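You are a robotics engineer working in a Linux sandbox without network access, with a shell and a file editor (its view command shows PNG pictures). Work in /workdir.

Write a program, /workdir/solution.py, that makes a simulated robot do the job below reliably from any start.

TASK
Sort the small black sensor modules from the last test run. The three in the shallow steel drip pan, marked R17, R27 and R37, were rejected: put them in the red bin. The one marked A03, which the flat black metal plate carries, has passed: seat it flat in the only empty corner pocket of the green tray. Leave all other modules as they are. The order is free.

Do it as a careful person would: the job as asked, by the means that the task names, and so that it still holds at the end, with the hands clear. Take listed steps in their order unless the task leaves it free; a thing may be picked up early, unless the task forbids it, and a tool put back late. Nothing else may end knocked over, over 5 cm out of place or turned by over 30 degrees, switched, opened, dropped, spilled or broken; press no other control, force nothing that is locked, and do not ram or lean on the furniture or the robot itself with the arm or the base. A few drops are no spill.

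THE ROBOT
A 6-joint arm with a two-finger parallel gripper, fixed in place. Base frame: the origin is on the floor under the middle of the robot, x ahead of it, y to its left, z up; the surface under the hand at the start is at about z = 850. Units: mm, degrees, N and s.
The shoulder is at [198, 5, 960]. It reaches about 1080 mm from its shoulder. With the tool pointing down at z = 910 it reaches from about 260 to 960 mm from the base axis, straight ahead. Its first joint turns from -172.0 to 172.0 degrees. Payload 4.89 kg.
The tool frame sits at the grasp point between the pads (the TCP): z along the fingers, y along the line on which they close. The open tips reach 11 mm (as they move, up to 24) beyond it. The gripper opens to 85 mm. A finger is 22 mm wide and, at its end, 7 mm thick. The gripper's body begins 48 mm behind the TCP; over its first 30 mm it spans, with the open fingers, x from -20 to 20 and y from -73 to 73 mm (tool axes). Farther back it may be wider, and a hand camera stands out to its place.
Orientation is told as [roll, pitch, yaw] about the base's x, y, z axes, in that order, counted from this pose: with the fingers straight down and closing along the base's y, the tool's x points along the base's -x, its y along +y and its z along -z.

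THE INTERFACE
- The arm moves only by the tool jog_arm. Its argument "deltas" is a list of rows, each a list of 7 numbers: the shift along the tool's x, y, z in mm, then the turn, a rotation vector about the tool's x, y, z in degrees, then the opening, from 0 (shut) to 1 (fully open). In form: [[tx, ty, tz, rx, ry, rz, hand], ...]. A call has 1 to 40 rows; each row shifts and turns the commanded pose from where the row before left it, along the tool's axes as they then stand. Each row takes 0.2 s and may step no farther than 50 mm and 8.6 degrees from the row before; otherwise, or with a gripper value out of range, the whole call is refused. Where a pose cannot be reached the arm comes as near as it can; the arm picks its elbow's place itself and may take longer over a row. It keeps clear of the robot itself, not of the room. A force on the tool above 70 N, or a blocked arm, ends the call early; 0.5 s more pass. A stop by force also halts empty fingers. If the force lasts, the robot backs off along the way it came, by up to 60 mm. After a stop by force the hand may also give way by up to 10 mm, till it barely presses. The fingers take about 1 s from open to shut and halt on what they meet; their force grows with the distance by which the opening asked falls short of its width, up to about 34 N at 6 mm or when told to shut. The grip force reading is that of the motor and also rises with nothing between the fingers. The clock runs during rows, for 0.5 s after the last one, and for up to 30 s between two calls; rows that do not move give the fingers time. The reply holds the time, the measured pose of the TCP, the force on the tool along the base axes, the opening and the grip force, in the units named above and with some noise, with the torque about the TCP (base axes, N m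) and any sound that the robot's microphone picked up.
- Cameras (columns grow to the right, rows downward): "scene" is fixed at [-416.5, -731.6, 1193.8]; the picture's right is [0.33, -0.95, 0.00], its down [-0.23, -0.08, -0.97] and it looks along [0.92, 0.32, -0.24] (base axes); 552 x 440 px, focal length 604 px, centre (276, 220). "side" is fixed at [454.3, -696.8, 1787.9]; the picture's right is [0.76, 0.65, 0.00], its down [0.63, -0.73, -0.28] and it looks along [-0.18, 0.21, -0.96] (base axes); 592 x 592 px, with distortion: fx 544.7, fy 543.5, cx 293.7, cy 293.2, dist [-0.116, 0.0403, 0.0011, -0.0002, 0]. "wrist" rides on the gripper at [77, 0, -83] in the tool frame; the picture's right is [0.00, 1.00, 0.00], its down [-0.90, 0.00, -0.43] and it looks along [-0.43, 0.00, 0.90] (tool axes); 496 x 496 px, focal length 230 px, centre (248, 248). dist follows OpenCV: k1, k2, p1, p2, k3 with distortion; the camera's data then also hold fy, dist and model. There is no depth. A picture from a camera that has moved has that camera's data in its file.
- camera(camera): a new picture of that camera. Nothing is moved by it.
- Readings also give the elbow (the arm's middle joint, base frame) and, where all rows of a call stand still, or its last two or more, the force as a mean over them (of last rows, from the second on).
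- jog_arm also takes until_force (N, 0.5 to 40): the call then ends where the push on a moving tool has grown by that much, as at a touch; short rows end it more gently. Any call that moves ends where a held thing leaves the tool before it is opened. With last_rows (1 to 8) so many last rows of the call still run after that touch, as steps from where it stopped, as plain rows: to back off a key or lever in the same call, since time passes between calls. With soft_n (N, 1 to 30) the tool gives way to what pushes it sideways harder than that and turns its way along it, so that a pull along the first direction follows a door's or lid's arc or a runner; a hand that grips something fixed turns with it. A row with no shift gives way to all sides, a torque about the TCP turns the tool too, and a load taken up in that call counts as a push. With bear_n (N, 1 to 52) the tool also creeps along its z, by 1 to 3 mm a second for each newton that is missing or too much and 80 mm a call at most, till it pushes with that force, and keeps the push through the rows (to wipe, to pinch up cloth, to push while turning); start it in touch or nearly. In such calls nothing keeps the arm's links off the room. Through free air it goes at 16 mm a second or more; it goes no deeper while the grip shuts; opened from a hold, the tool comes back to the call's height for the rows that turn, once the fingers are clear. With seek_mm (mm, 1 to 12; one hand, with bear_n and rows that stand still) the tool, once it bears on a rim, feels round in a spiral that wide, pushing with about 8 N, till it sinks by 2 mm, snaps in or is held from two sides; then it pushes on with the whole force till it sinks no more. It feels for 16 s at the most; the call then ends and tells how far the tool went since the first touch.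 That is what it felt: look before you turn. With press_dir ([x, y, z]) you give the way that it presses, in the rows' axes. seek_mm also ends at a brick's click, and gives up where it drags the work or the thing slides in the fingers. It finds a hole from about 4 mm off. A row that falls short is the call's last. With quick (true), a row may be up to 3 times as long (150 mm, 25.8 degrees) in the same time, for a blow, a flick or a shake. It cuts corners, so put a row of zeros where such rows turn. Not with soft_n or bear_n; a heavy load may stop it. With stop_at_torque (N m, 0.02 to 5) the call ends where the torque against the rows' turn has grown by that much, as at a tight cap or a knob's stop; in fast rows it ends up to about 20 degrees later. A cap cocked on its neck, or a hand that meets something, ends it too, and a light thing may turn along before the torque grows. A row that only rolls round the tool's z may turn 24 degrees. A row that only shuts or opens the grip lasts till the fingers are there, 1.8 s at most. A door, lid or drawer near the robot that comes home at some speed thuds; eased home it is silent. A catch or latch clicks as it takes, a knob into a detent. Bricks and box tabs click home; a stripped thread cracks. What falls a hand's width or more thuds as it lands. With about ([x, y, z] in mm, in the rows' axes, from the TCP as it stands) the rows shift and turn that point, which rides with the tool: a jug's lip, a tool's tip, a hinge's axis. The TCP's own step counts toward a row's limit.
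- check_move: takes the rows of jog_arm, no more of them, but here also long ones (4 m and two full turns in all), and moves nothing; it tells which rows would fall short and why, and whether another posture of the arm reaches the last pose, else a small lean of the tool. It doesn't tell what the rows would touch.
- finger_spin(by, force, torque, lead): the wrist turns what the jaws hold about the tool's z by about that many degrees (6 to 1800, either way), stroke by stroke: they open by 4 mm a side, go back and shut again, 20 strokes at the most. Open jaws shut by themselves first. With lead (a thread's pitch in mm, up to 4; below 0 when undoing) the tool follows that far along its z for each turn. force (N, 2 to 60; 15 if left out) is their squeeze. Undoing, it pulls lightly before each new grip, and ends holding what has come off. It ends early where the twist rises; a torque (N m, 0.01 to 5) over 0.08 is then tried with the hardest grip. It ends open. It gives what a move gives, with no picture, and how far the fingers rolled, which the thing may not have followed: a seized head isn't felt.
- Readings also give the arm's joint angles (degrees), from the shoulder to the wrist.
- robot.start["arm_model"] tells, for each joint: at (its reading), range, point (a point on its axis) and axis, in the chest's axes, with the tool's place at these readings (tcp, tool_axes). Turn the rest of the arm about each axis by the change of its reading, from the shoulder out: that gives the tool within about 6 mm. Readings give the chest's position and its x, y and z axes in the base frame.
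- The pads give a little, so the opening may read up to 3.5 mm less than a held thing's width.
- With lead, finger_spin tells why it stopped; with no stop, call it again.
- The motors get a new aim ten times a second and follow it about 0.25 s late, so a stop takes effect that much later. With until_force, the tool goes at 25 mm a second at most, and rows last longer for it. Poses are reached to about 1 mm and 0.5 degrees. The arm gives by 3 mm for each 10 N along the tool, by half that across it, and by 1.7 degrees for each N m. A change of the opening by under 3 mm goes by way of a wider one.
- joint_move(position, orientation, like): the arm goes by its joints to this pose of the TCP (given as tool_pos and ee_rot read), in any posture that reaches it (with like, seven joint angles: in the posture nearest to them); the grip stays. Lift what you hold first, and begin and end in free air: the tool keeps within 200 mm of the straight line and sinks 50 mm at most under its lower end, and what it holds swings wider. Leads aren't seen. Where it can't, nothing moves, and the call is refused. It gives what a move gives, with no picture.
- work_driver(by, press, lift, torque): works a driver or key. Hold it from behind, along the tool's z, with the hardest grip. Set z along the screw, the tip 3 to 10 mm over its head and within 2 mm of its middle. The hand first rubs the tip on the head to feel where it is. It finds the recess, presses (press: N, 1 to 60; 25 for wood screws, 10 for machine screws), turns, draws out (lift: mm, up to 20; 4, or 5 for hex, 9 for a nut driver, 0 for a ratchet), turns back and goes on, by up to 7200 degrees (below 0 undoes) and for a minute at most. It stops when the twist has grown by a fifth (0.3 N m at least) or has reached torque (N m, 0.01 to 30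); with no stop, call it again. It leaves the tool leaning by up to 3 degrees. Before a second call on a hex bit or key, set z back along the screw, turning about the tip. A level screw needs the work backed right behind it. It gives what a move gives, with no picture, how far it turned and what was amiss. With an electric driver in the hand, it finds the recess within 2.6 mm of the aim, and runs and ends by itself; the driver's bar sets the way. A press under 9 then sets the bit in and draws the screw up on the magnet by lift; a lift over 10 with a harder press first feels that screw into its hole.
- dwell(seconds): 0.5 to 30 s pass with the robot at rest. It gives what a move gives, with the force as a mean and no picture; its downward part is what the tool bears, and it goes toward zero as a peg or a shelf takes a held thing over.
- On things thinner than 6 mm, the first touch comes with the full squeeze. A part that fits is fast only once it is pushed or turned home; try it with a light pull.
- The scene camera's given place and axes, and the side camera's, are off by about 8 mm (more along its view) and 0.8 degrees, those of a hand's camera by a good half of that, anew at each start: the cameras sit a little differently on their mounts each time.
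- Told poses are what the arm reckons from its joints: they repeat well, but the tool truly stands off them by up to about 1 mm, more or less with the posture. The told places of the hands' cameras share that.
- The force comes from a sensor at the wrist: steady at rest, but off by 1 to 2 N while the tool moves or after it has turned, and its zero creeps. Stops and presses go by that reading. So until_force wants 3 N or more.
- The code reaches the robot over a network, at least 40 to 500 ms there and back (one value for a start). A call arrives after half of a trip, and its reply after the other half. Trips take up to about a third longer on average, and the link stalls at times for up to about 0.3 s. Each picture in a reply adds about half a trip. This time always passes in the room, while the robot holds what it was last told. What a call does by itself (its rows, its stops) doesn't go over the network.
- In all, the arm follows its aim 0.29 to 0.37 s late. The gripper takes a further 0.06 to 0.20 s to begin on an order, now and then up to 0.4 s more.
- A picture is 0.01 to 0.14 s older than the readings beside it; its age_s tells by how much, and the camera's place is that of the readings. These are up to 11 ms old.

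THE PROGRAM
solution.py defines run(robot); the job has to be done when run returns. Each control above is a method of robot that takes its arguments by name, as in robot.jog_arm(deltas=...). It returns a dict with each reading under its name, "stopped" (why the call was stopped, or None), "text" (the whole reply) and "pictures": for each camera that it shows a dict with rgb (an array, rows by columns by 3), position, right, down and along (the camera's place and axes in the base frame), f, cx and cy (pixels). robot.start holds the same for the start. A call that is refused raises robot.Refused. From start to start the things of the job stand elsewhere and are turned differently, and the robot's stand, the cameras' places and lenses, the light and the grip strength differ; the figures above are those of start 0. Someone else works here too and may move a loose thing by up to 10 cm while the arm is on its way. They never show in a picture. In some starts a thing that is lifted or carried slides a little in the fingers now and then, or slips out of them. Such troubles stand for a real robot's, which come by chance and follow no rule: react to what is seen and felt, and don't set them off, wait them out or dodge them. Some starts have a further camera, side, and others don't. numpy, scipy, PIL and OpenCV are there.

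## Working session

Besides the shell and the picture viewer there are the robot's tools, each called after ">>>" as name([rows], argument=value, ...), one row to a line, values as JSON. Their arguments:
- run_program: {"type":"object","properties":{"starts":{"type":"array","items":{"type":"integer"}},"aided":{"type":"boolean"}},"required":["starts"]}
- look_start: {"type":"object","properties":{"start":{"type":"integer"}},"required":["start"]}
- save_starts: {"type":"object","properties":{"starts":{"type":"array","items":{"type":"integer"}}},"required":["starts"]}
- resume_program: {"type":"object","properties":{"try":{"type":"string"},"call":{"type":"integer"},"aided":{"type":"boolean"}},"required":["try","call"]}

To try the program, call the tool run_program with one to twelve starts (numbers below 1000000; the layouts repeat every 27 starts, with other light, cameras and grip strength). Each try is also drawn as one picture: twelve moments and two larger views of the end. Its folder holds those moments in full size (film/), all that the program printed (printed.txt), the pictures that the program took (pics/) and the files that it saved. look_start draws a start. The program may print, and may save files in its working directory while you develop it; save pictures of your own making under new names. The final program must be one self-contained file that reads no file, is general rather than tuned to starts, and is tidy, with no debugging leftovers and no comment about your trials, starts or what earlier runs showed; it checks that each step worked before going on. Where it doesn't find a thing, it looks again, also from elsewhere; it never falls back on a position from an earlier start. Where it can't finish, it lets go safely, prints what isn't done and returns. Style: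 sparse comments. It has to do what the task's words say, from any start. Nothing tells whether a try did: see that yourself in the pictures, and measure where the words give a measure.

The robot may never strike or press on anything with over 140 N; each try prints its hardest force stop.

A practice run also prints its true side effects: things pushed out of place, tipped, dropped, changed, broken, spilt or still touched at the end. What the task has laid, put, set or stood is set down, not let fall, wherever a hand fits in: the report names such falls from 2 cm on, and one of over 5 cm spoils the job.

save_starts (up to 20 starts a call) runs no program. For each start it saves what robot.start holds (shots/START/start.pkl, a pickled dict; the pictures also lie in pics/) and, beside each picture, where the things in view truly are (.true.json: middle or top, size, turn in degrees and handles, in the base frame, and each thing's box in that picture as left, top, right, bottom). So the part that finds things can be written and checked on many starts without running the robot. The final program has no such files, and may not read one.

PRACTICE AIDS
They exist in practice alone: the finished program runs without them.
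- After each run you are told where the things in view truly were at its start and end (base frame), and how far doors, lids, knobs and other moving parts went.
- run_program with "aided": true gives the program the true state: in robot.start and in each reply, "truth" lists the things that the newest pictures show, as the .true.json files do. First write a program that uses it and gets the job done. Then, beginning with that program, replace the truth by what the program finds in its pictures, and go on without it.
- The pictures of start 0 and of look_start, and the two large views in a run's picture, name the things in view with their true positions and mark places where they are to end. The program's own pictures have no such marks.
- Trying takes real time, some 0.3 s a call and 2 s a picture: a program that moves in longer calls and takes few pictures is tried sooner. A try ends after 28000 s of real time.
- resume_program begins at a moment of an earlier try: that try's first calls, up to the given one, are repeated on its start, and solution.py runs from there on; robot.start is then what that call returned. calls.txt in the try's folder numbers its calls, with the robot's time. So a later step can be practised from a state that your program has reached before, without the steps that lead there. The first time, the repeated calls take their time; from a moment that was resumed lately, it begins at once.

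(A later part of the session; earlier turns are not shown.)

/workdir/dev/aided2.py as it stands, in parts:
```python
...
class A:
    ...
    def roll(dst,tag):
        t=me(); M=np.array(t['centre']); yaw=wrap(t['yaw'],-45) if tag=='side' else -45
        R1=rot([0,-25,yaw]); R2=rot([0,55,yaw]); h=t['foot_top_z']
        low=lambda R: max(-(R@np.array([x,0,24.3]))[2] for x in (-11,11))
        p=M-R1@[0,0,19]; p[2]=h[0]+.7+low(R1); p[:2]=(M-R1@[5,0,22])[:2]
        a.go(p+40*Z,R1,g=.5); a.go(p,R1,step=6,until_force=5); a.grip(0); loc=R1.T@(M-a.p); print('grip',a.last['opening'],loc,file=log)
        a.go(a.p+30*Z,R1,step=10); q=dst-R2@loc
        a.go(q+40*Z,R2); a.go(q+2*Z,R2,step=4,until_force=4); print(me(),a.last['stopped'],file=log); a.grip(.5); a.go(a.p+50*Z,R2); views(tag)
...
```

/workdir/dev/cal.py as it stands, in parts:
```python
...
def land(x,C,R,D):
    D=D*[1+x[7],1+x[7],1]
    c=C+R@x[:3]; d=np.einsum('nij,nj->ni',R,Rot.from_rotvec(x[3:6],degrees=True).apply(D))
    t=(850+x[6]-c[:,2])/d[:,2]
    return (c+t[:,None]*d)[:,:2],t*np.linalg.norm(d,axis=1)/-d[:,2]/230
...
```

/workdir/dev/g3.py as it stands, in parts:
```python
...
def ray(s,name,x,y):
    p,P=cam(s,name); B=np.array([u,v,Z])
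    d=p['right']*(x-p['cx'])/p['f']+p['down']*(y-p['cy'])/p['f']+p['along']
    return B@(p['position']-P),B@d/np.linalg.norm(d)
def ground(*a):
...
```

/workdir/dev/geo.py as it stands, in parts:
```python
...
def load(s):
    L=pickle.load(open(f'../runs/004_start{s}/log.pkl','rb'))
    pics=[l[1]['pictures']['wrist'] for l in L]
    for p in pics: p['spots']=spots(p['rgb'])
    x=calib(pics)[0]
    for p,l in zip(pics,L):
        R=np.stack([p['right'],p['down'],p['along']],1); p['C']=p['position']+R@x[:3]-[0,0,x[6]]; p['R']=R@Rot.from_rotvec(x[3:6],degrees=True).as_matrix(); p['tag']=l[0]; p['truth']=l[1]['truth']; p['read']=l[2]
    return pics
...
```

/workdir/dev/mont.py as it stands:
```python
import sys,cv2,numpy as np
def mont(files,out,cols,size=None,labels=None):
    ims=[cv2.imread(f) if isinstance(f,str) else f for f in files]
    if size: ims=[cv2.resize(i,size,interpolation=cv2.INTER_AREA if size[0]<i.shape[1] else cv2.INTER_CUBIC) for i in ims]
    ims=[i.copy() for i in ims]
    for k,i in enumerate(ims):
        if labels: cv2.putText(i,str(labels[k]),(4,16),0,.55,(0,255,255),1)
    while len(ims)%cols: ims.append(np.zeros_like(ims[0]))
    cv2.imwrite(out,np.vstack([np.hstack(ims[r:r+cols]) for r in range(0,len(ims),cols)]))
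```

View /tmp/a.png

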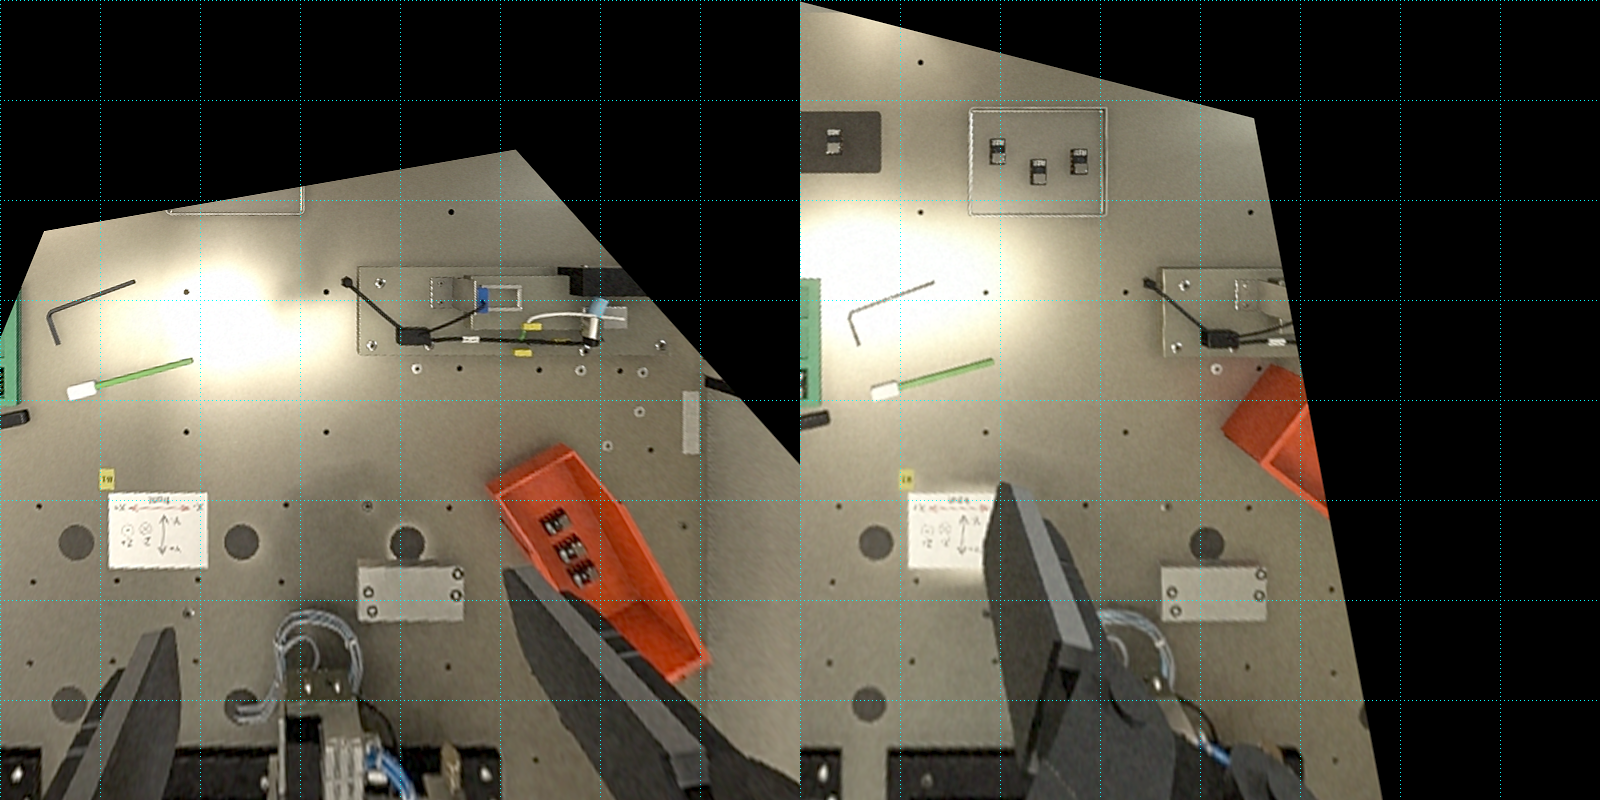

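```bash
cd /workdir/dev; cat > part1.py <<'E'
"""Puts the three rejected sensor modules in the red bin and seats A03 in the green tray.

Lengths are in mm and angles in degrees. x and y are the base's; z counts from the bench top.
"""
import itertools
from functools import cached_property, lru_cache

import cv2
import numpy as np
from scipy.ndimage import map_coordinates
from scipy.optimize import least_squares, minimize
from scipy.spatial.transform import Rotation

REJECTED = ("R17", "R27", "R37")
PASSED = "A03"

BENCH_Z = 850.0
FULL_OPENING = 85.0
UP = np.array([0.0, 0.0, 1.0])

MODULE = (26.0, 15.0, 9.0)
BODY_TOP = 7.2
PLATE = (92.0, 62.0, 3.0)
PAN = (136.0, 108.0, 8.0)
TRAY = (126.0, 152.0, 7.0)
POCKET = (30.6, 20.0)
POCKETS = [(x, y) for x in (-39.6, 0.0, 39.6) for y in (-54.0, -18.0, 18.0, 54.0)]
CORNERS = [POCKETS[i] for i in (0, 3, 8, 11)]
FLOOR = 3.0  # about that of the pan, the plate, the pockets and the bin alike
BIN = (185.0, 88.0, 50.0)
BIN_INSIDE = ((-87.0, 76.0), (-38.0, 38.0))


# ---------------------------------------------------------------- geometry

class Pose:
    """A place, a turn about the vertical, and then a lean (a level rotation vector)."""

    def __init__(self, at, yaw=0.0, lean=(0.0, 0.0)):
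        self.at = np.array(at, float)
        self.yaw = float(yaw)
        self.lean = np.array(lean, float)
        self.axes = np.array([heading(yaw), heading(yaw + 90), UP]).T
        if self.lean.any():
            self.axes = Rotation.from_rotvec([*self.lean, 0], degrees=True).as_matrix() @ self.axes

    def place(self, points):
        return np.asarray(points, float) @ self.axes.T + self.at

    def local(self, points):
        return (np.asarray(points, float) - self.at) @ self.axes

    def at_height(self, z):
        return Pose([*self.at[:2], z], self.yaw, self.lean)


def heading(angle):
    return np.array([np.cos(np.radians(angle)), np.sin(np.radians(angle)), 0.0])


def bearing(vector):
    return np.degrees(np.arctan2(vector[1], vector[0]))


def nearest_turn(angle, to, period=360):
    return to + (angle - to + period / 2) % period - period / 2


def apart(a, b):
    return float(np.hypot(a[0] - b[0], a[1] - b[1]))


def box(xs, ys, zs):
    return np.array(list(itertools.product(xs, ys, zs)), float)


def slab(size, zs, centre=(0.0, 0.0)):
    half = np.array([-0.5, 0.5])
    return box(centre[0] + size[0] * half, centre[1] + size[1] * half, zs)


def beyond(x, y, size):
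    """How far a point lies outside a centred rectangle; negative inside."""
    return np.maximum(np.abs(x) - size[0] / 2, np.abs(y) - size[1] / 2)


def level_grid(centre, radius, cell, z):
    steps = np.arange(-round(radius / cell), round(radius / cell) + 1) * cell
    x, y = np.meshgrid(centre[0] + steps, centre[1] + steps)
    return np.dstack([x, y, np.full_like(x, z)])


def tip_depth(opening):
    """How far the fingertips stand out beyond the TCP."""
    return np.sqrt(57.15 ** 2 - (opening / 2 - 4.9) ** 2) - 32.6


def hand_parts(opening):
    """The gripper as convex parts in the hand's frame: y closes, z is up, the camera is at -x."""
    y, z = opening / 2, -tip_depth(opening)
    swing = np.arcsin((y - 4.9) / 57.15)
    crank = np.array([30.6, 84.0]) + 31.7 * np.array([np.sin(swing + 0.97), -np.cos(swing + 0.97)])
    profiles = [
        (11.0, [(y, z), (y + 7, z), (y + 9, z + 36), (y, z + 38)]),
        (13.5, [(y + 1, z + 38), (y + 11, z + 33), (y + 31, z + 47), (y + 31, z + 56), (y + 3, z + 50)]),
        (19.5, [(y + 2, z + 42), (y + 13, z + 40), (20, 80), (6, 76)]),
        (13.5, [(y + 20, z + 52), (y + 32, z + 49), crank + (8, 0), crank + (-6, 6)]),
    ]
    fingers = [np.array([(x, side * a, b) for a, b in profile for x in (-half, half)])
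               for side in (-1, 1) for half, profile in profiles]
    return fingers + [np.vstack([slab((40, 50), [48]), slab((70, 40), [70]), slab((50, 84), [78])])]


# ---------------------------------------------------------------- pictures

class Shot:
    """A picture with its camera. `error` is the camera's shift and turn and the bench's rise."""

    def __init__(self, picture, error=np.zeros(7), hand=None, opening=0.0):
        self.rgb = np.asarray(picture["rgb"], np.float32)
        self.told_at = np.array(picture["position"], float) - BENCH_Z * UP
        self.told_axes = np.array([picture["right"], picture["down"], picture["along"]], float).T
        self.focal = picture["f"]
        self.centre = np.array([picture["cx"], picture["cy"]]) - 0.5
        self.hand, self.opening = hand, opening
        self.correct(error)

    def correct(self, error):
        self.at = self.told_at + self.told_axes @ error[:3] - error[6] * UP
        self.axes = self.told_axes @ Rotation.from_rotvec(error[3:6], degrees=True).as_matrix()
        parts = hand_parts(self.opening) if self.hand else []
        self.hidden = cv2.dilate(self.cover(self.hand.place(part) for part in parts), np.ones((7, 7)))

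    def project(self, points):
        seen = (points - self.at) @ self.axes
        return seen[..., :2] / np.maximum(seen[..., 2:], 1.0) * self.focal + self.centre

    def outline(self, corners):
        return cv2.convexHull(self.project(corners).astype(np.float32))[:, 0]

    def cover(self, solids):
        mask = np.zeros(self.rgb.shape[:2], np.uint8)
        for corners in solids:
            cv2.fillConvexPoly(mask, np.round(self.outline(corners) * 8).astype(np.int32), 1, shift=3)
        return mask

    def pixels(self, image, where):
        """Values at these pixels; NaN off the picture and behind the hand."""
        index = [where[..., 1], where[..., 0]]
        values = map_coordinates(image, index, order=1, cval=np.nan)
        return np.where(map_coordinates(self.hidden, index, order=0), np.nan, values)

    def sample(self, image, points):
        return self.pixels(image, self.project(points))

    def contrast(self, image, corners, gap=1.0):
        """Inside minus outside, all along the outline of a convex solid."""
        start = self.outline(corners)
        edge = np.roll(start, -1, axis=0) - start
        length = np.linalg.norm(edge, axis=1) + 1e-6
        inward = np.c_[-edge[:, 1], edge[:, 0]] / length[:, None] * gap
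        along = start + edge * np.linspace(0.1, 0.9, 9)[:, None, None]
        inner, outer = self.pixels(image, np.array([along + inward, along - inward]))
        return np.nan_to_num(inner - outer), length / length.sum()

    def edge_score(self, image, corners, scale, gap=1.0):
        step, share = self.contrast(image, corners, gap)
        return float(np.tanh(step / scale).mean(axis=0) @ share)

    @cached_property
    def light(self):
        return np.log(cv2.GaussianBlur(self.rgb.mean(axis=2), (0, 0), 0.6) + 15)

    @cached_property
    def colours(self):
        return cv2.split(cv2.GaussianBlur(self.rgb, (0, 0), 0.8) + 8)

    @cached_property
    def green(self):
        r, g, b = self.colours
        return np.clip((np.minimum(g - r, 2 * (g - b)) / g - 0.08) / 0.16, 0, 1)

    @cached_property
    def red(self):
        r, g, b = self.colours
        return np.clip(((r - g - np.abs(g - b) / 2) / r - 0.3) / 0.15, 0, 1)

    @cached_property
    def black(self):
        """Darkness, in which a module's gold contacts count as dark too."""
        r, g, b = self.colours
        gold = np.clip(((g - b) / r - 0.25) / 0.1, 0, 1) * (r > g)
        return -np.log(np.maximum(r, g) * (1 - gold) + 0.5 * b * gold + 7)

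    @cached_property
    def edges(self):
        slope = np.hypot(*np.gradient(self.light))
        return np.clip((slope - 0.025) / 0.05, 0, 1)

    @cached_property
    def spots(self):
        """Rays, in the camera's axes, to small dark spots on plain ground."""
        grey = np.exp(self.light) - 15
        ground = cv2.medianBlur(np.clip(grey, 0, 255).astype(np.uint8), 21)
        mask = (grey < 0.78 * ground) & (ground > 40) & (self.hidden == 0)
        _, _, stats, middles = cv2.connectedComponentsWithStats(mask.astype(np.uint8))
        rays = []
        for (_, _, w, h, area), middle in zip(stats[1:], middles[1:]):
            radius = max(w, h) / 2 + 2
            reach = int(radius + 4)
            u, v = np.round(middle).astype(int)
            roundish = area >= max(2, w * h / 2) and max(w, h) <= min(16, 2 * min(w, h) + 1)
            if not roundish or min(u, v, grey.shape[1] - 1 - u, grey.shape[0] - 1 - v) < reach:
                continue
            rows, cols = np.mgrid[v - reach:v + reach + 1, u - reach:u + reach + 1]
            distance = np.hypot(cols - middle[0], rows - middle[1])
            ring = (distance > radius) & (distance < radius + 3)
            plane = np.dstack([np.ones_like(distance), cols - u, rows - v])
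            patch = grey[rows, cols]
            level = plane @ np.linalg.lstsq(plane[ring], patch[ring], rcond=None)[0]
            depth = 1 - patch / np.maximum(level, 1)
            weight = np.clip(depth - 0.2 * depth.max(), 0, None) * (distance <= radius)
            if depth[ring].std() < 0.05 and weight.any():
                pixel = np.array([(weight * cols).sum(), (weight * rows).sum()]) / weight.sum()
                rays.append([*((pixel - self.centre) / self.focal), 1.0])
        return rays


def calibrate(shots):
    """The wrist camera's error that makes the bench's holes coincide in all views, or None."""
    sights = [(i, shot.told_at, shot.told_axes, ray) for i, shot in enumerate(shots) for ray in shot.spots
              if (shot.told_axes @ ray)[2] < -0.6 * np.linalg.norm(ray)]
    if len(sights) < 15:
        return None
    view, origins, axes, rays = map(np.array, zip(*sights))

    def landings(error):
        start = origins + axes @ error[:3]
        way = np.einsum("nij,nj->ni", axes, Rotation.from_rotvec(error[3:6], degrees=True).apply(rays))
        return (start + way * ((error[6] - start[:, 2]) / way[:, 2])[:, None])[:, :2]

    def misfit(error, first, second, weight, gate):
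        points = landings(error)
        miss = points[first] - points[second]
        miss /= np.sqrt(1 + (miss ** 2).sum(axis=1, keepdims=True) / (gate / 3) ** 2)
        return np.r_[(miss * weight[:, None]).ravel(), error / [5, 5, 6, 0.5, 0.5, 0.5, 2]]

    error = np.zeros(7)
    height = origins[:, 2]
    blur = (((landings(error) - origins[:, :2]) ** 2).sum(axis=1) / height + height) / shots[0].focal
    same_view = view[:, None] == view
    for gate in (30, 14, 6, 2.5):
        points = landings(error)
        distance = np.linalg.norm(points[:, None] - points, axis=2)
        lone = ((distance < 1.5 * gate) & same_view).sum(axis=1) == 1
        paired = (distance < gate) & ~same_view & lone & lone[:, None]
        first, second = np.nonzero(np.triu(paired))
        noise = 0.15 * np.sqrt(blur[first] ** 2 + blur[second] ** 2 + 1)
        weight = np.sqrt(2 / (paired.sum(axis=1)[first] + 1)) / noise
        fit = least_squares(misfit, error, args=(first, second, weight, gate))
        error = fit.x
    doubt = np.sqrt(np.diag(np.linalg.inv(fit.jac.T @ fit.jac)))
    return error if len(first) >= 15 and doubt[:3].max() < 1.5 else None


# ---------------------------------------------------------------- finding things

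def plan_view(shots, feature, grid):
    """A feature seen from straight above, as a mean over the shots; NaN where none sees it."""
    layers = np.array([shot.sample(getattr(shot, feature), grid) for shot in shots])
    count = np.isfinite(layers).sum(axis=0)
    return np.where(count, np.nansum(layers, axis=0) / np.maximum(count, 1), np.nan).astype(np.float32)


def match(plan, grid, pattern, radius, yaws, noise, least, spacing):
    """Poses, best first, at which pattern(x, y) correlates with a plan view. NaN is 'don't care'."""
    cell = grid[0, 1, 0] - grid[0, 0, 0]
    window = level_grid((0, 0), radius, cell, 0)
    seen = np.isfinite(plan)
    if not seen.any():
        return []
    plan = np.where(seen, plan - np.median(plan[seen]), 0).astype(np.float32)
    scores = []
    for yaw in yaws:
        x, y, _ = np.moveaxis(Pose((0, 0, 0), yaw).local(window), 2, 0)
        wanted = pattern(x, y)
        weight = np.isfinite(wanted) / np.isfinite(wanted).sum()
        kernel = np.nan_to_num((wanted - np.nanmean(wanted)) / np.nanstd(wanted)) * weight
        spread = cv2.filter2D(plan ** 2, -1, weight) - cv2.filter2D(plan, -1, weight) ** 2
        scores.append(cv2.filter2D(plan, -1, kernel) / np.sqrt(np.maximum(spread, 0) + noise ** 2))
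    in_view = cv2.blur(seen.astype(np.float32), window.shape[:2], borderType=cv2.BORDER_CONSTANT)
    best, turn = np.max(scores, axis=0) * (in_view > 0.6), np.argmax(scores, axis=0)
    found = []
    while len(found) < 12 and best.max() > least:
        peak = np.unravel_index(best.argmax(), best.shape)
        found.append(Pose(grid[peak], yaws[turn[peak]]))
        found[-1].score = best[peak]
        best[np.linalg.norm(grid - grid[peak], axis=2) < spacing] = 0
    return found


def refine(score, pose, step, turn):
    """The best level pose near the given one, and its score."""
    def moved(change):
        return Pose(pose.at + [change[0] * step, change[1] * step, 0], pose.yaw + change[2] * turn)

    options = {"initial_simplex": np.vstack([np.zeros(3), np.eye(3)]) - 0.25, "xatol": 0.03, "fatol": 1.0}
    fit = minimize(lambda change: -score(moved(change)), np.zeros(3), method="Nelder-Mead", options=options)
    return moved(fit.x), -fit.fun


def patch_pattern(size, border):
    def pattern(x, y):
        out = beyond(x, y, size)
        return np.where(out < border, np.clip(0.5 - out / 1.5, 0, 1), np.nan)
    return pattern


def rim_pattern(x, y):
    off = np.abs(beyond(x, y, PAN) + 2)
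    return np.where(off < 14, np.exp(-(off / 4) ** 2), np.nan)


def find_colour(shots, feature, grid):
    """The middle of the largest patch of a colour, or None."""
    cell = grid[0, 1, 0] - grid[0, 0, 0]
    patches = []
    for shot in shots:
        mask = (plan_view([shot], feature, grid) > 0.7).astype(np.uint8)
        count, labels = cv2.connectedComponents(cv2.morphologyEx(mask, cv2.MORPH_OPEN, np.ones((2, 2))))
        patches += [grid[labels == i] for i in range(1, count)]
    largest = max(patches, key=len, default=[])
    return largest.mean(axis=0) if len(largest) * cell ** 2 > 4000 else None


def find_plate(shots, near, radius):
    grid = level_grid(near, radius, 2.5, PLATE[2])
    light = plan_view(shots, "light", grid)
    dark = cv2.morphologyEx(np.nan_to_num(light), cv2.MORPH_CLOSE, np.ones((32, 32))) - light
    found = match(np.clip(dark / 0.5, 0, 1), grid, patch_pattern(PLATE, 14), 76, range(0, 180, 6), 0.15, 0.7, 80)
    return found[0] if found else None


def find_pan(shots, near, radius):
    grid = level_grid(near, radius, 2.0, PAN[2] - 2)
    edges = cv2.GaussianBlur(plan_view(shots, "edges", grid), (5, 5), 1.0)
    for pose in match(edges, grid, rim_pattern, 104, range(0, 180, 3), 0.1, 0.5, 80):
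        floor = pose.place(level_grid((0, 0), 45, 5, 0))
        if np.nanmean(plan_view(shots, "green", floor)) < 0.2:
            return pose
    return None


def find_tray(shots, near, radius):
    grid = level_grid(near, radius, 3.0, TRAY[2])
    found = match(plan_view(shots, "green", grid), grid, patch_pattern(TRAY, 18), 125,
                  range(0, 180, 4), 0.1, 0.6, 80)
    return found[0].at_height(0) if found else None


def fit_tray(shot, guess):
    """The tray's exact pose from a close picture, or None if it isn't near the guess."""
    def score(pose, gap):
        pockets = [shot.edge_score(shot.black, pose.place(slab(POCKET, [TRAY[2]], at)), 0.3, gap)
                   for at in POCKETS]
        rim = shot.edge_score(shot.green, pose.place(slab(TRAY, [0, TRAY[2]])), 1.0, gap)
        return np.mean(pockets) + 0.3 * rim

    pose, _ = refine(lambda pose: score(pose, 3.5), guess, 3, 2)
    pose, quality = refine(lambda pose: score(pose, 1.0), pose, 1, 0.7)
    pose.score = quality
    return pose if quality > 0.2 else None


BIN_SOLID = np.vstack([box((-93, 57), (-44, 44), (46, 50)), box((-91, 77), (-42, 42), [0]),
                       box([92], (-42, 42), [25])])


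def find_bin(shot, near, radius):
    """The bin's pose, with x toward its low end, or None."""
    middle = find_colour([shot], "red", level_grid(near, radius, 4.0, BIN[2] / 2))
    if middle is None:
        return None
    red = cv2.morphologyEx(shot.red, cv2.MORPH_CLOSE, np.ones((5, 5)))
    votes = (2 * red - 1) * (shot.hidden == 0)
    solid = votes[votes > 0].sum()

    def overlap(pose):
        mask = shot.cover([pose.place(BIN_SOLID)])
        return cv2.mean(votes, mask)[0] * cv2.countNonZero(mask) / solid

    fits = [refine(overlap, Pose([*middle[:2], 0], yaw), 25, 25) for yaw in range(0, 360, 60)]
    pose, quality = refine(overlap, max(fits, key=lambda fit: fit[1])[0], 5, 3)
    pose.score = quality
    return pose if quality > 0.6 else None
E
cat > data.py <<'E'
import pickle,numpy as np,cv2,time,sys,importlib
from mont import mont
np.set_printoptions(precision=2,suppress=True,linewidth=200)
def shots_of(S,path):
    L=pickle.load(open(path,'rb')); out=[]
    for tag,r,rd in L:
        R=S.Rotation.from_euler('xyz',rd['ee_rot'],degrees=True); z=R.apply([0,0,1]); ax=np.cross([0,0,1],z); n=np.linalg.norm(ax)
        lean=ax/max(n,1e-9)*np.degrees(np.arctan2(n,z[2])); yaw=S.bearing((S.Rotation.from_rotvec(lean,degrees=True).inv()*R).apply([1,0,0]))
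        s=S.Shot(r['pictures']['wrist'],hand=S.Pose(np.array(rd['tool_pos'])-[0,0,850],yaw,lean[:2]),opening=rd['opening']); s.tag=tag; s.truth=r['truth']; out.append(s)
    e=S.calibrate(out)
    for s in out: s.correct(e)
    return out
def true(s,name):
    return [(np.array(t.get('centre',t.get('top')))-[0,0,850],t['yaw'],t.get('tilt')) for t in s.truth if name in t['name']]
E
cat > t1.py <<'E'
from data import *
import part1 as S
ims=[]
def draw(s,solids,col=(0,255,255)):
    im=(255*(s.rgb[...,::-1]/255)**.55).astype(np.uint8).copy()
    for c in solids: cv2.polylines(im,[np.round(s.outline(c)*8).astype(np.int32)],True,col,1,cv2.LINE_AA,3)
    return im
sh=shots_of(S,'../runs/004_start5/log.pkl')
for i in (4,10,17,19):
    s=sh[i]; b=true(s,'bin')[0]
    ims.append(draw(s,[s.hand.place(p) for p in S.hand_parts(s.opening)]+[S.Pose([*b[0][:2],0],b[1]).place(S.BIN_SOLID)]))
for k,c,r in ((11,(160,180),150),(4,(125,90),90)):
    st=pickle.load(open(f'../shots/{k}/start.pkl','rb')); s=S.Shot(st['pictures']['scene']); h=S.Pose(np.array(st['tool_pos'])-[0,0,850])
    im=draw(s,[h.place(p) for p in S.hand_parts(85)]+[h.place(S.box((-105,-62),(-16,16),(75,120)))]); ims.append(cv2.resize(im[c[1]-r:c[1]+r,c[0]-r:c[0]+r],(496,496),interpolation=cv2.INTER_CUBIC))
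mont(ims,'/tmp/a.png',3)
E
python t1.py
```

```text
(no output)
```

View /tmp/a.png

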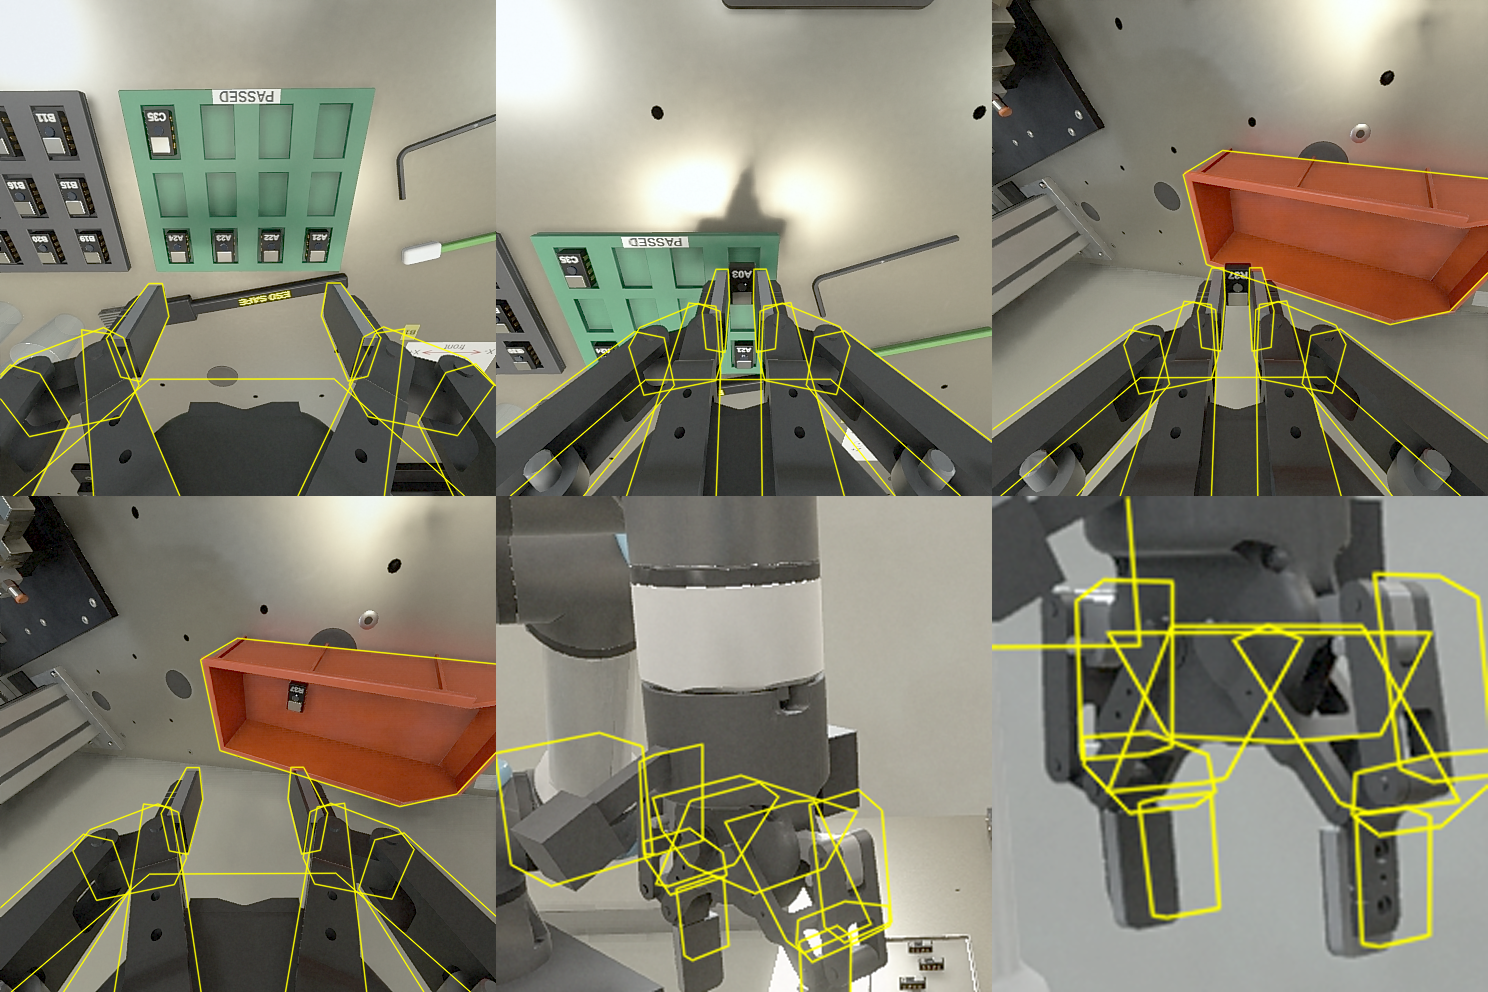

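```bash
cd /workdir/dev; cat > part2.py <<'E'


# A module's x runs along it, from its mark to its metal can.
MARK_X = -8.2
CAN = slab((9.6, 11.5), (BODY_TOP + 0.8, MODULE[2]), (7.2, 0))
BODIES = {"upright": slab((25.6, 14.2), (0, BODY_TOP)),
          "back": slab((25.6, 14.2), (MODULE[2] - BODY_TOP, MODULE[2])),
          "side": slab((25.6, 7.6), (0, MODULE[1]))}
MARK_GRID = box(np.arange(-12, -4.1, 0.4), np.arange(-6.4, 6.5, 0.4), [BODY_TOP])


@lru_cache
def mark_print(text, blur):
    """How a mark looks on MARK_GRID, with zero mean and unit length."""
    ink = np.zeros((160, 400), np.uint8)
    cv2.putText(ink, text, (40, 120), cv2.FONT_HERSHEY_SIMPLEX, 4, 255, 24)
    left, top, width, height = cv2.boundingRect(ink)
    ink = cv2.resize(ink[top:top + height, left:left + width], (110, 47), interpolation=cv2.INTER_AREA)
    ink = cv2.GaussianBlur(np.pad(ink, 40).astype(float), (0, 0), 10 * blur)
    values = map_coordinates(ink, [63 - 10 * (MARK_GRID[:, 0] - MARK_X), 94.5 - 10 * MARK_GRID[:, 1]], order=1)
    return (values - values.mean()) / np.linalg.norm(values - values.mean())


def mark_match(shot, pose, marks):
    """The best correlation with one of these marks, and that mark."""
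    where = shot.project(pose.place(MARK_GRID))
    values = map_coordinates(shot.rgb[..., 1], where.T[::-1], order=1)
    values = (values - values.mean()) / np.sqrt((values.var() + 4 ** 2) * len(values))
    blur = round(0.8 * np.linalg.norm(pose.at - shot.at) / shot.focal, 1)
    return max((float(values @ mark_print(mark, blur)), mark) for mark in marks)


def top_pattern(x, y):
    lens = np.hypot(x + 0.4, y) < 3.4
    body = (beyond(x + 5, y, (14, 12.5)) <= 0) & ~lens
    return np.where(body, np.clip(0.5 - beyond(x - MARK_X, y, (4.6, 10.6)) / 1.5, 0, 1), np.nan)


def fit_module(shot, guess, lie, marks):
    """The pose of a module that lies upright, on its back or on its side, with a score up to 1."""
    def score(pose, gap):
        outline = shot.edge_score(shot.black, pose.place(BODIES[lie]), 0.5, gap)
        if lie != "upright":
            return outline
        can = shot.edge_score(shot.light, pose.place(CAN), 0.5, gap)
        return mark_match(shot, pose, marks)[0] + 0.5 * (can + outline)

    pose, _ = refine(lambda pose: score(pose, 2.0), guess, 1.5, 8)
    pose, _ = refine(lambda pose: score(pose, 1.0), pose, 0.6, 3)
    pose.lie, pose.mark = lie, None
    step, share = shot.contrast(shot.black, pose.place(BODIES[lie]), 2.0)
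    pose.outline = float(np.tanh(step / 0.3).mean(axis=0) @ share)
    pose.can = shot.edge_score(shot.light, pose.place(CAN), 0.3, 1.0)
    pose.read, mark = mark_match(shot, pose, marks)
    if lie == "upright":
        pose.mark = mark
    return pose


def find_modules(shot, near, radius, lies=("upright",), marks=REJECTED + (PASSED,)):
    found = []
    for lie in lies:
        size = np.ptp(BODIES[lie], axis=0)
        grid = level_grid(near, radius + 15, 0.8, FLOOR + BODY_TOP)
        if lie == "upright":
            guesses = match(plan_view([shot], "light", grid), grid, top_pattern, 14, range(0, 360, 10), 0.1, 0.6, 9)
        else:
            guesses = match(plan_view([shot], "black", grid), grid, patch_pattern(size + 1, 4), 21,
                            range(0, 180, 10), 0.1, 0.6, 12)
        for guess in guesses:
            pose = fit_module(shot, guess.at_height(FLOOR), lie, marks); pose.coarse = guess.score
            found.append(pose)
    return found
E
cat part1.py part2.py > sol.py; cat > t2.py <<'E'
from data import *
import sol as S
def err(p,t,per=180,off=0):
    if p is None: return 'NONE'
    return '%.1f,%.1f/%.1f(%.2f)'%(*(p.at-t[0])[:2],S.nearest_turn(p.yaw+off-t[1],0,per),p.score)
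for k in range(1,9):
    sh=shots_of(S,f'../runs/004_start{k}/log.pkl'); P=true(sh[0],'pocket')[0][0]; u=S.heading(45); v=S.heading(-45)
    c=sh[0].hand.at; t=time.time()
    for sub in (sh[:1],sh[:4]):
        tr=S.find_tray(sub,c,450)
        print(k,'plate',err(S.find_plate(sub,c,450),(P+36*u-158*v,45)),'pan',err(S.find_pan(sub,c,450),(P+236*u-138*v,45)),'tray',err(tr,(P-54*u+39.6*v,-45)),round(time.time()-t,1))
    print('  tray',[s.tag+' '+err(S.fit_tray(s,tr),(P-54*u+39.6*v,-45)) for s in sh[:14] if s.tag in('tray','heldA','heldB','after')])
    t=time.time()
    print('  bin',' '.join(s.tag[:2]+' '+err(S.find_bin(s,true(s,'bin')[0][0],250),true(s,'bin')[0],360) for s in sh if s.tag in('survey','overbin','afterbin','end')),round(time.time()-t,1))
E
python t2.py
```

```text
Traceback (most recent call last):
  File "/workdir/dev/t2.py", line 11, in <module>
    print(k,'plate',err(S.find_plate(sub,c,450),(P+36*u-158*v,45)),'pan',err(S.find_pan(sub,c,450),(P+236*u-138*v,45)),'tray',err(tr,(P-54*u+39.6*v,-45)),round(time.time()-t,1))
                                                                                                                              ~~~^^^^^^^^^^^^^^^^^^^^^^^^
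  File "/workdir/dev/t2.py", line 5, in err
    return '%.1f,%.1f/%.1f(%.2f)'%(*(p.at-t[0])[:2],S.nearest_turn(p.yaw+off-t[1],0,per),p.score)
                                                                                         ^^^^^^^
AttributeError: 'Pose' object has no attribute 'score'
```

```bash
cd /workdir/dev; sed -i 's/,per),p.score)/,per),getattr(p,"score",0))/' t2.py; python t2.py
```

```text
1 plate -1.1,2.2/3.0(0.87) pan -0.2,1.4/0.0(0.81) tray 0.3,2.1/1.0(0.00) 3.2
1 plate 1.4,2.2/-3.0(0.84) pan -0.2,1.4/0.0(0.85) tray 0.3,2.1/1.0(0.00) 6.5
  tray ['tray -0.1,1.1/0.1(0.76)', 'heldA 0.0,1.1/0.1(0.63)', 'heldB 0.3,0.8/0.1(0.43)', 'after -0.1,0.9/-0.0(0.71)']
  bin su 3.3,0.5/1.4(0.92) ov 1.8,-0.4/0.8(0.96) af 1.6,0.2/0.1(0.97) ov 1.5,-0.4/-0.1(0.94) af 2.1,-0.3/0.1(0.95) ov 2.2,-0.4/0.0(0.92) af 1.8,-0.4/-0.1(0.94) en 3.0,0.9/0.2(0.95) 0.7
2 plate -1.1,-1.0/3.0(0.85) pan -0.2,0.7/0.0(0.90) tray 0.3,-1.6/1.0(0.00) 3.7
2 plate 1.4,-1.0/3.0(0.83) pan -0.2,0.7/0.0(0.89) tray 0.3,-1.6/1.0(0.00) 7.9
  tray ['tray 0.1,0.1/0.0(0.89)', 'heldA 0.6,-1.9/-0.3(0.32)', 'heldB 0.8,-0.9/-0.2(0.32)']
  bin su -0.6,1.7/-0.6(0.93) ov 1.6,0.8/0.1(0.96) af 1.0,0.8/0.1(0.97) ov 1.6,0.9/-0.1(0.94) af 1.4,0.6/-0.2(0.95) ov 1.7,0.8/-0.4(0.92) af 1.7,0.8/-0.1(0.94) en 0.6,0.1/0.2(0.84) 1.0
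3 plate -0.3,1.6/3.0(0.87) pan -1.4,0.8/0.0(0.90) tray 1.1,-1.5/1.0(0.00) 3.1
3 plate -0.3,-0.9/-3.0(0.85) pan 0.6,0.8/0.0(0.88) tray 1.1,1.5/1.0(0.00) 6.4
  tray ['tray -0.2,0.1/-0.0(0.89)', 'heldA 0.1,0.1/-0.1(0.74)', 'heldB 0.2,-0.1/-0.1(0.51)', 'after -0.2,0.1/0.1(0.80)']
  bin su NONE ov 0.1,0.9/0.3(0.97) af 0.1,1.4/-0.1(0.98) ov 0.1,1.2/0.1(0.95) af -0.3,1.2/0.1(0.96) ov 0.2,1.1/0.1(0.93) af -0.1,0.9/0.1(0.94) en -3.6,0.9/0.7(0.98) 0.8
4 plate -1.0,-0.6/3.0(0.85) pan -2.1,-0.9/0.0(0.87) tray 0.4,-1.2/1.0(0.00) 3.0
4 plate -1.0,-0.6/-3.0(0.84) pan -2.1,-0.9/0.0(0.87) tray 0.4,-1.2/1.0(0.00) 6.3
  tray ['tray -0.8,0.1/0.0(0.88)', 'heldA -0.6,0.2/0.2(0.72)', 'heldB -0.5,-0.3/-0.2(0.51)', 'after -0.7,0.1/0.1(0.80)']
  bin su 1.3,-0.4/-0.4(0.95) ov 2.1,-0.9/0.4(0.94) af 2.6,-1.1/0.9(0.95) ov 2.6,-0.7/0.9(0.92) af 2.5,-0.9/0.6(0.94) ov 1.7,-0.3/0.5(0.91) af 1.9,-0.1/0.6(0.92) en 2.1,-0.1/0.2(0.94) 0.8
5 plate -1.2,2.3/3.0(0.87) pan -0.3,1.5/0.0(0.90) tray 0.2,2.2/1.0(0.00) 3.0
5 plate -1.2,2.3/-3.0(0.84) pan -0.3,1.5/0.0(0.90) tray 0.2,2.2/1.0(0.00) 6.3
  tray ['tray 0.0,2.0/0.1(0.93)', 'heldA 0.2,2.5/0.1(0.71)', 'heldB 0.5,1.7/-0.1(0.51)', 'after 0.2,2.1/0.2(0.81)']
  bin su NONE ov -0.9,1.4/0.2(0.99) af -0.8,1.2/-0.2(0.98) ov -1.2,1.6/0.1(0.97) af -1.0,2.0/-0.0(0.97) ov -1.2,1.7/-0.1(0.95) af -1.2,1.2/-0.4(0.95) en -3.9,1.6/-1.8(0.98) 0.8
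6 plate -0.9,-0.5/3.0(0.86) pan 0.0,-0.8/0.0(0.89) tray 0.5,-1.1/1.0(0.00) 4.2
6 plate -0.9,-0.5/-3.0(0.83) pan 0.0,-0.8/0.0(0.89) tray 0.5,-1.1/1.0(0.00) 8.2
  tray ['tray -0.3,-1.1/0.0(0.85)', 'heldA -0.1,-1.0/0.2(0.70)', 'heldB 0.4,-1.4/0.1(0.44)', 'after -0.4,-1.0/0.1(0.76)']
  bin su -0.2,-1.1/-0.2(0.91) ov -0.7,-1.8/-0.2(0.91) af -0.4,-2.3/-0.6(0.92) ov -0.6,-1.9/-0.2(0.89) af -0.5,-1.5/0.0(0.90) ov -0.7,-1.7/-0.2(0.88) af -0.7,-1.5/0.0(0.89) en -0.5,-0.7/0.2(0.97) 0.9
7 plate 1.4,2.3/3.0(0.84) pan -0.2,1.5/0.0(0.81) tray 0.3,-0.8/1.0(0.00) 4.1
7 plate 1.4,2.3/-3.0(0.82) pan -0.2,1.5/0.0(0.84) tray 0.3,-0.8/1.0(0.00) 8.8
  tray ['tray 0.2,0.9/0.0(0.81)', 'heldA 0.3,0.8/-0.0(0.65)', 'heldB 0.6,0.5/0.3(0.45)', 'after 0.2,0.8/-0.0(0.71)']
  bin su NONE ov 0.8,1.9/-0.2(0.96) af 1.0,2.0/-0.3(0.97) ov 0.7,1.6/-0.3(0.95) af 0.9,1.7/-0.1(0.96) ov 0.5,1.4/-0.3(0.93) af 0.9,1.5/-0.1(0.95) en -3.8,2.0/0.5(0.98) 0.6
8 plate 1.4,2.3/3.0(0.86) pan -0.2,1.5/0.0(0.89) tray 0.3,2.2/1.0(0.00) 3.7
8 plate 1.4,2.3/-3.0(0.83) pan -0.2,1.5/0.0(0.88) tray 0.3,2.2/1.0(0.00) 7.7
  tray ['tray 0.8,1.1/0.0(0.80)', 'heldA 0.7,0.9/0.2(0.65)', 'heldB 0.8,0.4/0.1(0.44)', 'after 0.7,0.6/0.0(0.74)']
  bin su -0.7,-0.5/-0.1(0.93) ov 1.2,1.6/0.3(0.95) af 1.3,2.3/0.2(0.97) ov 1.5,2.2/0.6(0.94) af 1.2,1.7/0.4(0.96) ov 0.7,1.7/0.2(0.93) af 1.0,2.1/0.3(0.95) en 1.1,1.9/0.1(0.98) 0.9
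```

```bash
cd /workdir/dev; cat > t3.py <<'E'
from data import *
import sol as S
u=S.heading(45); v=S.heading(-45)
rows=[];fp=[]
for k in (1,3,4,5,6,7,8):
    sh=shots_of(S,f'../runs/004_start{k}/log.pkl'); P=true(sh[0],'pocket')[0][0]
    tr=S.fit_tray(sh[4],S.Pose([*(P-54*u+39.6*v)[:2],0],-45)); off=tr.at-(P-54*u+39.6*v); off[2]=0
    for s in sh:
        if s.tag not in('modA','modB','pan','afterbin','after','tray'): continue
        T=true(s,'sensor module'); names=['R17','R27','R37','A03']+['oth']*40
        c=s.hand.at-(40*v if s.tag!='afterbin' else 0)
        F=S.find_modules(s,c,90,lies=('upright','back','side'))
        for p in F:
            d=[S.apart(p.at-off,t[0]) for t in T]; i=int(np.argmin(d)); dy=S.nearest_turn(p.yaw-T[i][1]-90,0)
            if d[i]<4 and abs(dy)<15 and p.lie=='upright':
                e=p.axes.T@(p.at-off-T[i][0]); rows.append((s.tag,names[i],p.mark,e[0],e[1],dy,p.coarse,p.read,p.can,p.outline,S.mark_match(s,p,['A03'])[0],S.mark_match(s,p,S.REJECTED)[0]))
            else: fp.append((p.lie,k,s.tag,names[i] if d[i]<16 else '-',round(d[i]),round(dy),p.coarse,p.read,p.can,p.outline))
pickle.dump((rows,fp),open('/tmp/r.pkl','wb'))
print('tag name n | ex ey dyaw coarse read can outline A03 R')
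for tag in ('modA','modB','pan','afterbin','after','tray'):
    for nm in ('A','R','o'):
        r=[x for x in rows if x[0]==tag and x[1][0]==nm]
        if r:
            a=np.array([x[3:] for x in r]); print(tag,nm,len(r),'ok',sum(x[1]==x[2] for x in r),'mean',a.mean(0),'sd',a.std(0)[:3],'min',a.min(0)[3:7],'max',a.max(0)[7:])
print(*['%s %d %s %s %d %d %.2f %.2f %.2f %.2f'%x for x in sorted([x for x in fp if x[0]=='upright'],key=lambda x:-x[7])[:8]],sep='\n')
for lie in ('back','side'):
  print(*['%s %d %s %s %d %d %.2f %.2f %.2f %.2f'%x for x in sorted([x for x in fp if x[0]==lie and x[3]=='-'],key=lambda x:-x[9])[:4]],sep='\n')
  print(*['%s %d %s %s %d %d %.2f %.2f %.2f %.2f'%x for x in sorted([x for x in fp if x[0]==lie and x[3]!='-'],key=lambda x:-x[9])[:2]],sep='\n')
E
time python t3.py
```

```text
tag name n | ex ey dyaw coarse read can outline A03 R
modA A 7 ok 7 mean [-0.85 -0.77 -3.25  0.91  0.9   0.36  0.14  0.9   0.77] sd [0.48 0.8  3.81] min [0.89 0.82 0.09 0.03] max [0.94 0.82]
modA R 42 ok 24 mean [-0.56 -0.05 -0.03  0.88  0.92  0.55  0.78  0.75  0.92] sd [0.47 0.46 0.89] min [ 0.81  0.86 -0.08  0.61] max [0.84 0.97]
modB A 7 ok 7 mean [-0.85 -0.18  0.09  0.91  0.92  0.99  0.02  0.92  0.8 ] sd [0.45 0.48 0.41] min [ 0.9   0.89  0.98 -0.05] max [0.95 0.83]
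modB R 35 ok 18 mean [-0.11 -0.05  0.04  0.88  0.93  0.55  0.82  0.77  0.93] sd [0.47 0.55 0.71] min [0.82 0.86 0.4  0.58] max [0.85 0.96]
pan R 42 ok 25 mean [-0.43 -0.15 -0.26  0.83  0.92  0.6   0.75  0.83  0.92] sd [0.47 0.45 0.74] min [0.74 0.88 0.37 0.68] max [0.88 0.96]
afterbin R 42 ok 29 mean [-1.03 -0.01  0.6   0.89  0.94  0.78  0.8   0.84  0.94] sd [0.6  0.45 0.77] min [0.81 0.89 0.43 0.36] max [0.9  0.97]
after A 7 ok 7 mean [-0.84 -0.14  0.61  0.89  0.89  0.3   0.38  0.89  0.76] sd [0.52 0.66 4.55] min [0.87 0.84 0.05 0.2 ] max [0.94 0.85]
after o 14 ok 0 mean [-0.79 -0.16  0.47  0.9   0.85  0.73  0.6   0.85  0.79] sd [0.56 0.5  1.31] min [0.88 0.74 0.54 0.49] max [0.93 0.85]
tray o 42 ok 0 mean [-0.95 -0.22 -0.2   0.91  0.87  0.96  0.39  0.86  0.82] sd [0.47 0.59 1.14] min [0.86 0.63 0.91 0.04] max [0.94 0.92]
upright 1 afterbin - 16 180 0.74 0.92 0.04 0.19
upright 1 afterbin - 16 -180 0.75 0.90 -0.10 0.13
upright 7 afterbin - 18 179 0.81 0.90 -0.16 0.30
upright 7 afterbin - 17 177 0.79 0.89 0.04 0.25
upright 7 after - 18 179 0.79 0.89 -0.01 0.24
upright 1 tray - 17 -178 0.88 0.89 -0.23 0.27
upright 1 after - 17 178 0.79 0.89 -0.02 0.22
upright 1 afterbin - 17 -179 0.75 0.88 0.03 0.19
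back 8 afterbin - 90 178 0.77 -0.02 -0.07 0.87
back 6 after - 35 99 0.62 0.27 -0.18 0.86
back 8 after - 35 96 0.61 0.21 -0.07 0.85
back 5 after - 36 95 0.62 0.20 -0.10 0.84
back 6 modB R37 1 180 0.69 0.29 0.43 0.95
back 3 afterbin R37 0 0 0.69 0.87 0.56 0.95
side 6 afterbin - 58 90 0.73 0.06 -0.20 0.76
side 6 afterbin - 89 173 0.70 -0.29 -0.22 0.75
side 4 afterbin - 42 90 0.64 -0.08 -0.32 0.73
side 4 afterbin - 42 90 0.64 -0.08 -0.32 0.73
side 4 modA R27 8 175 0.61 0.13 -0.02 0.61
side 7 after A03 9 88 0.63 0.26 -0.22 0.58
real	4m11.394s
user	4m10.639s
sys	0m0.620s
```

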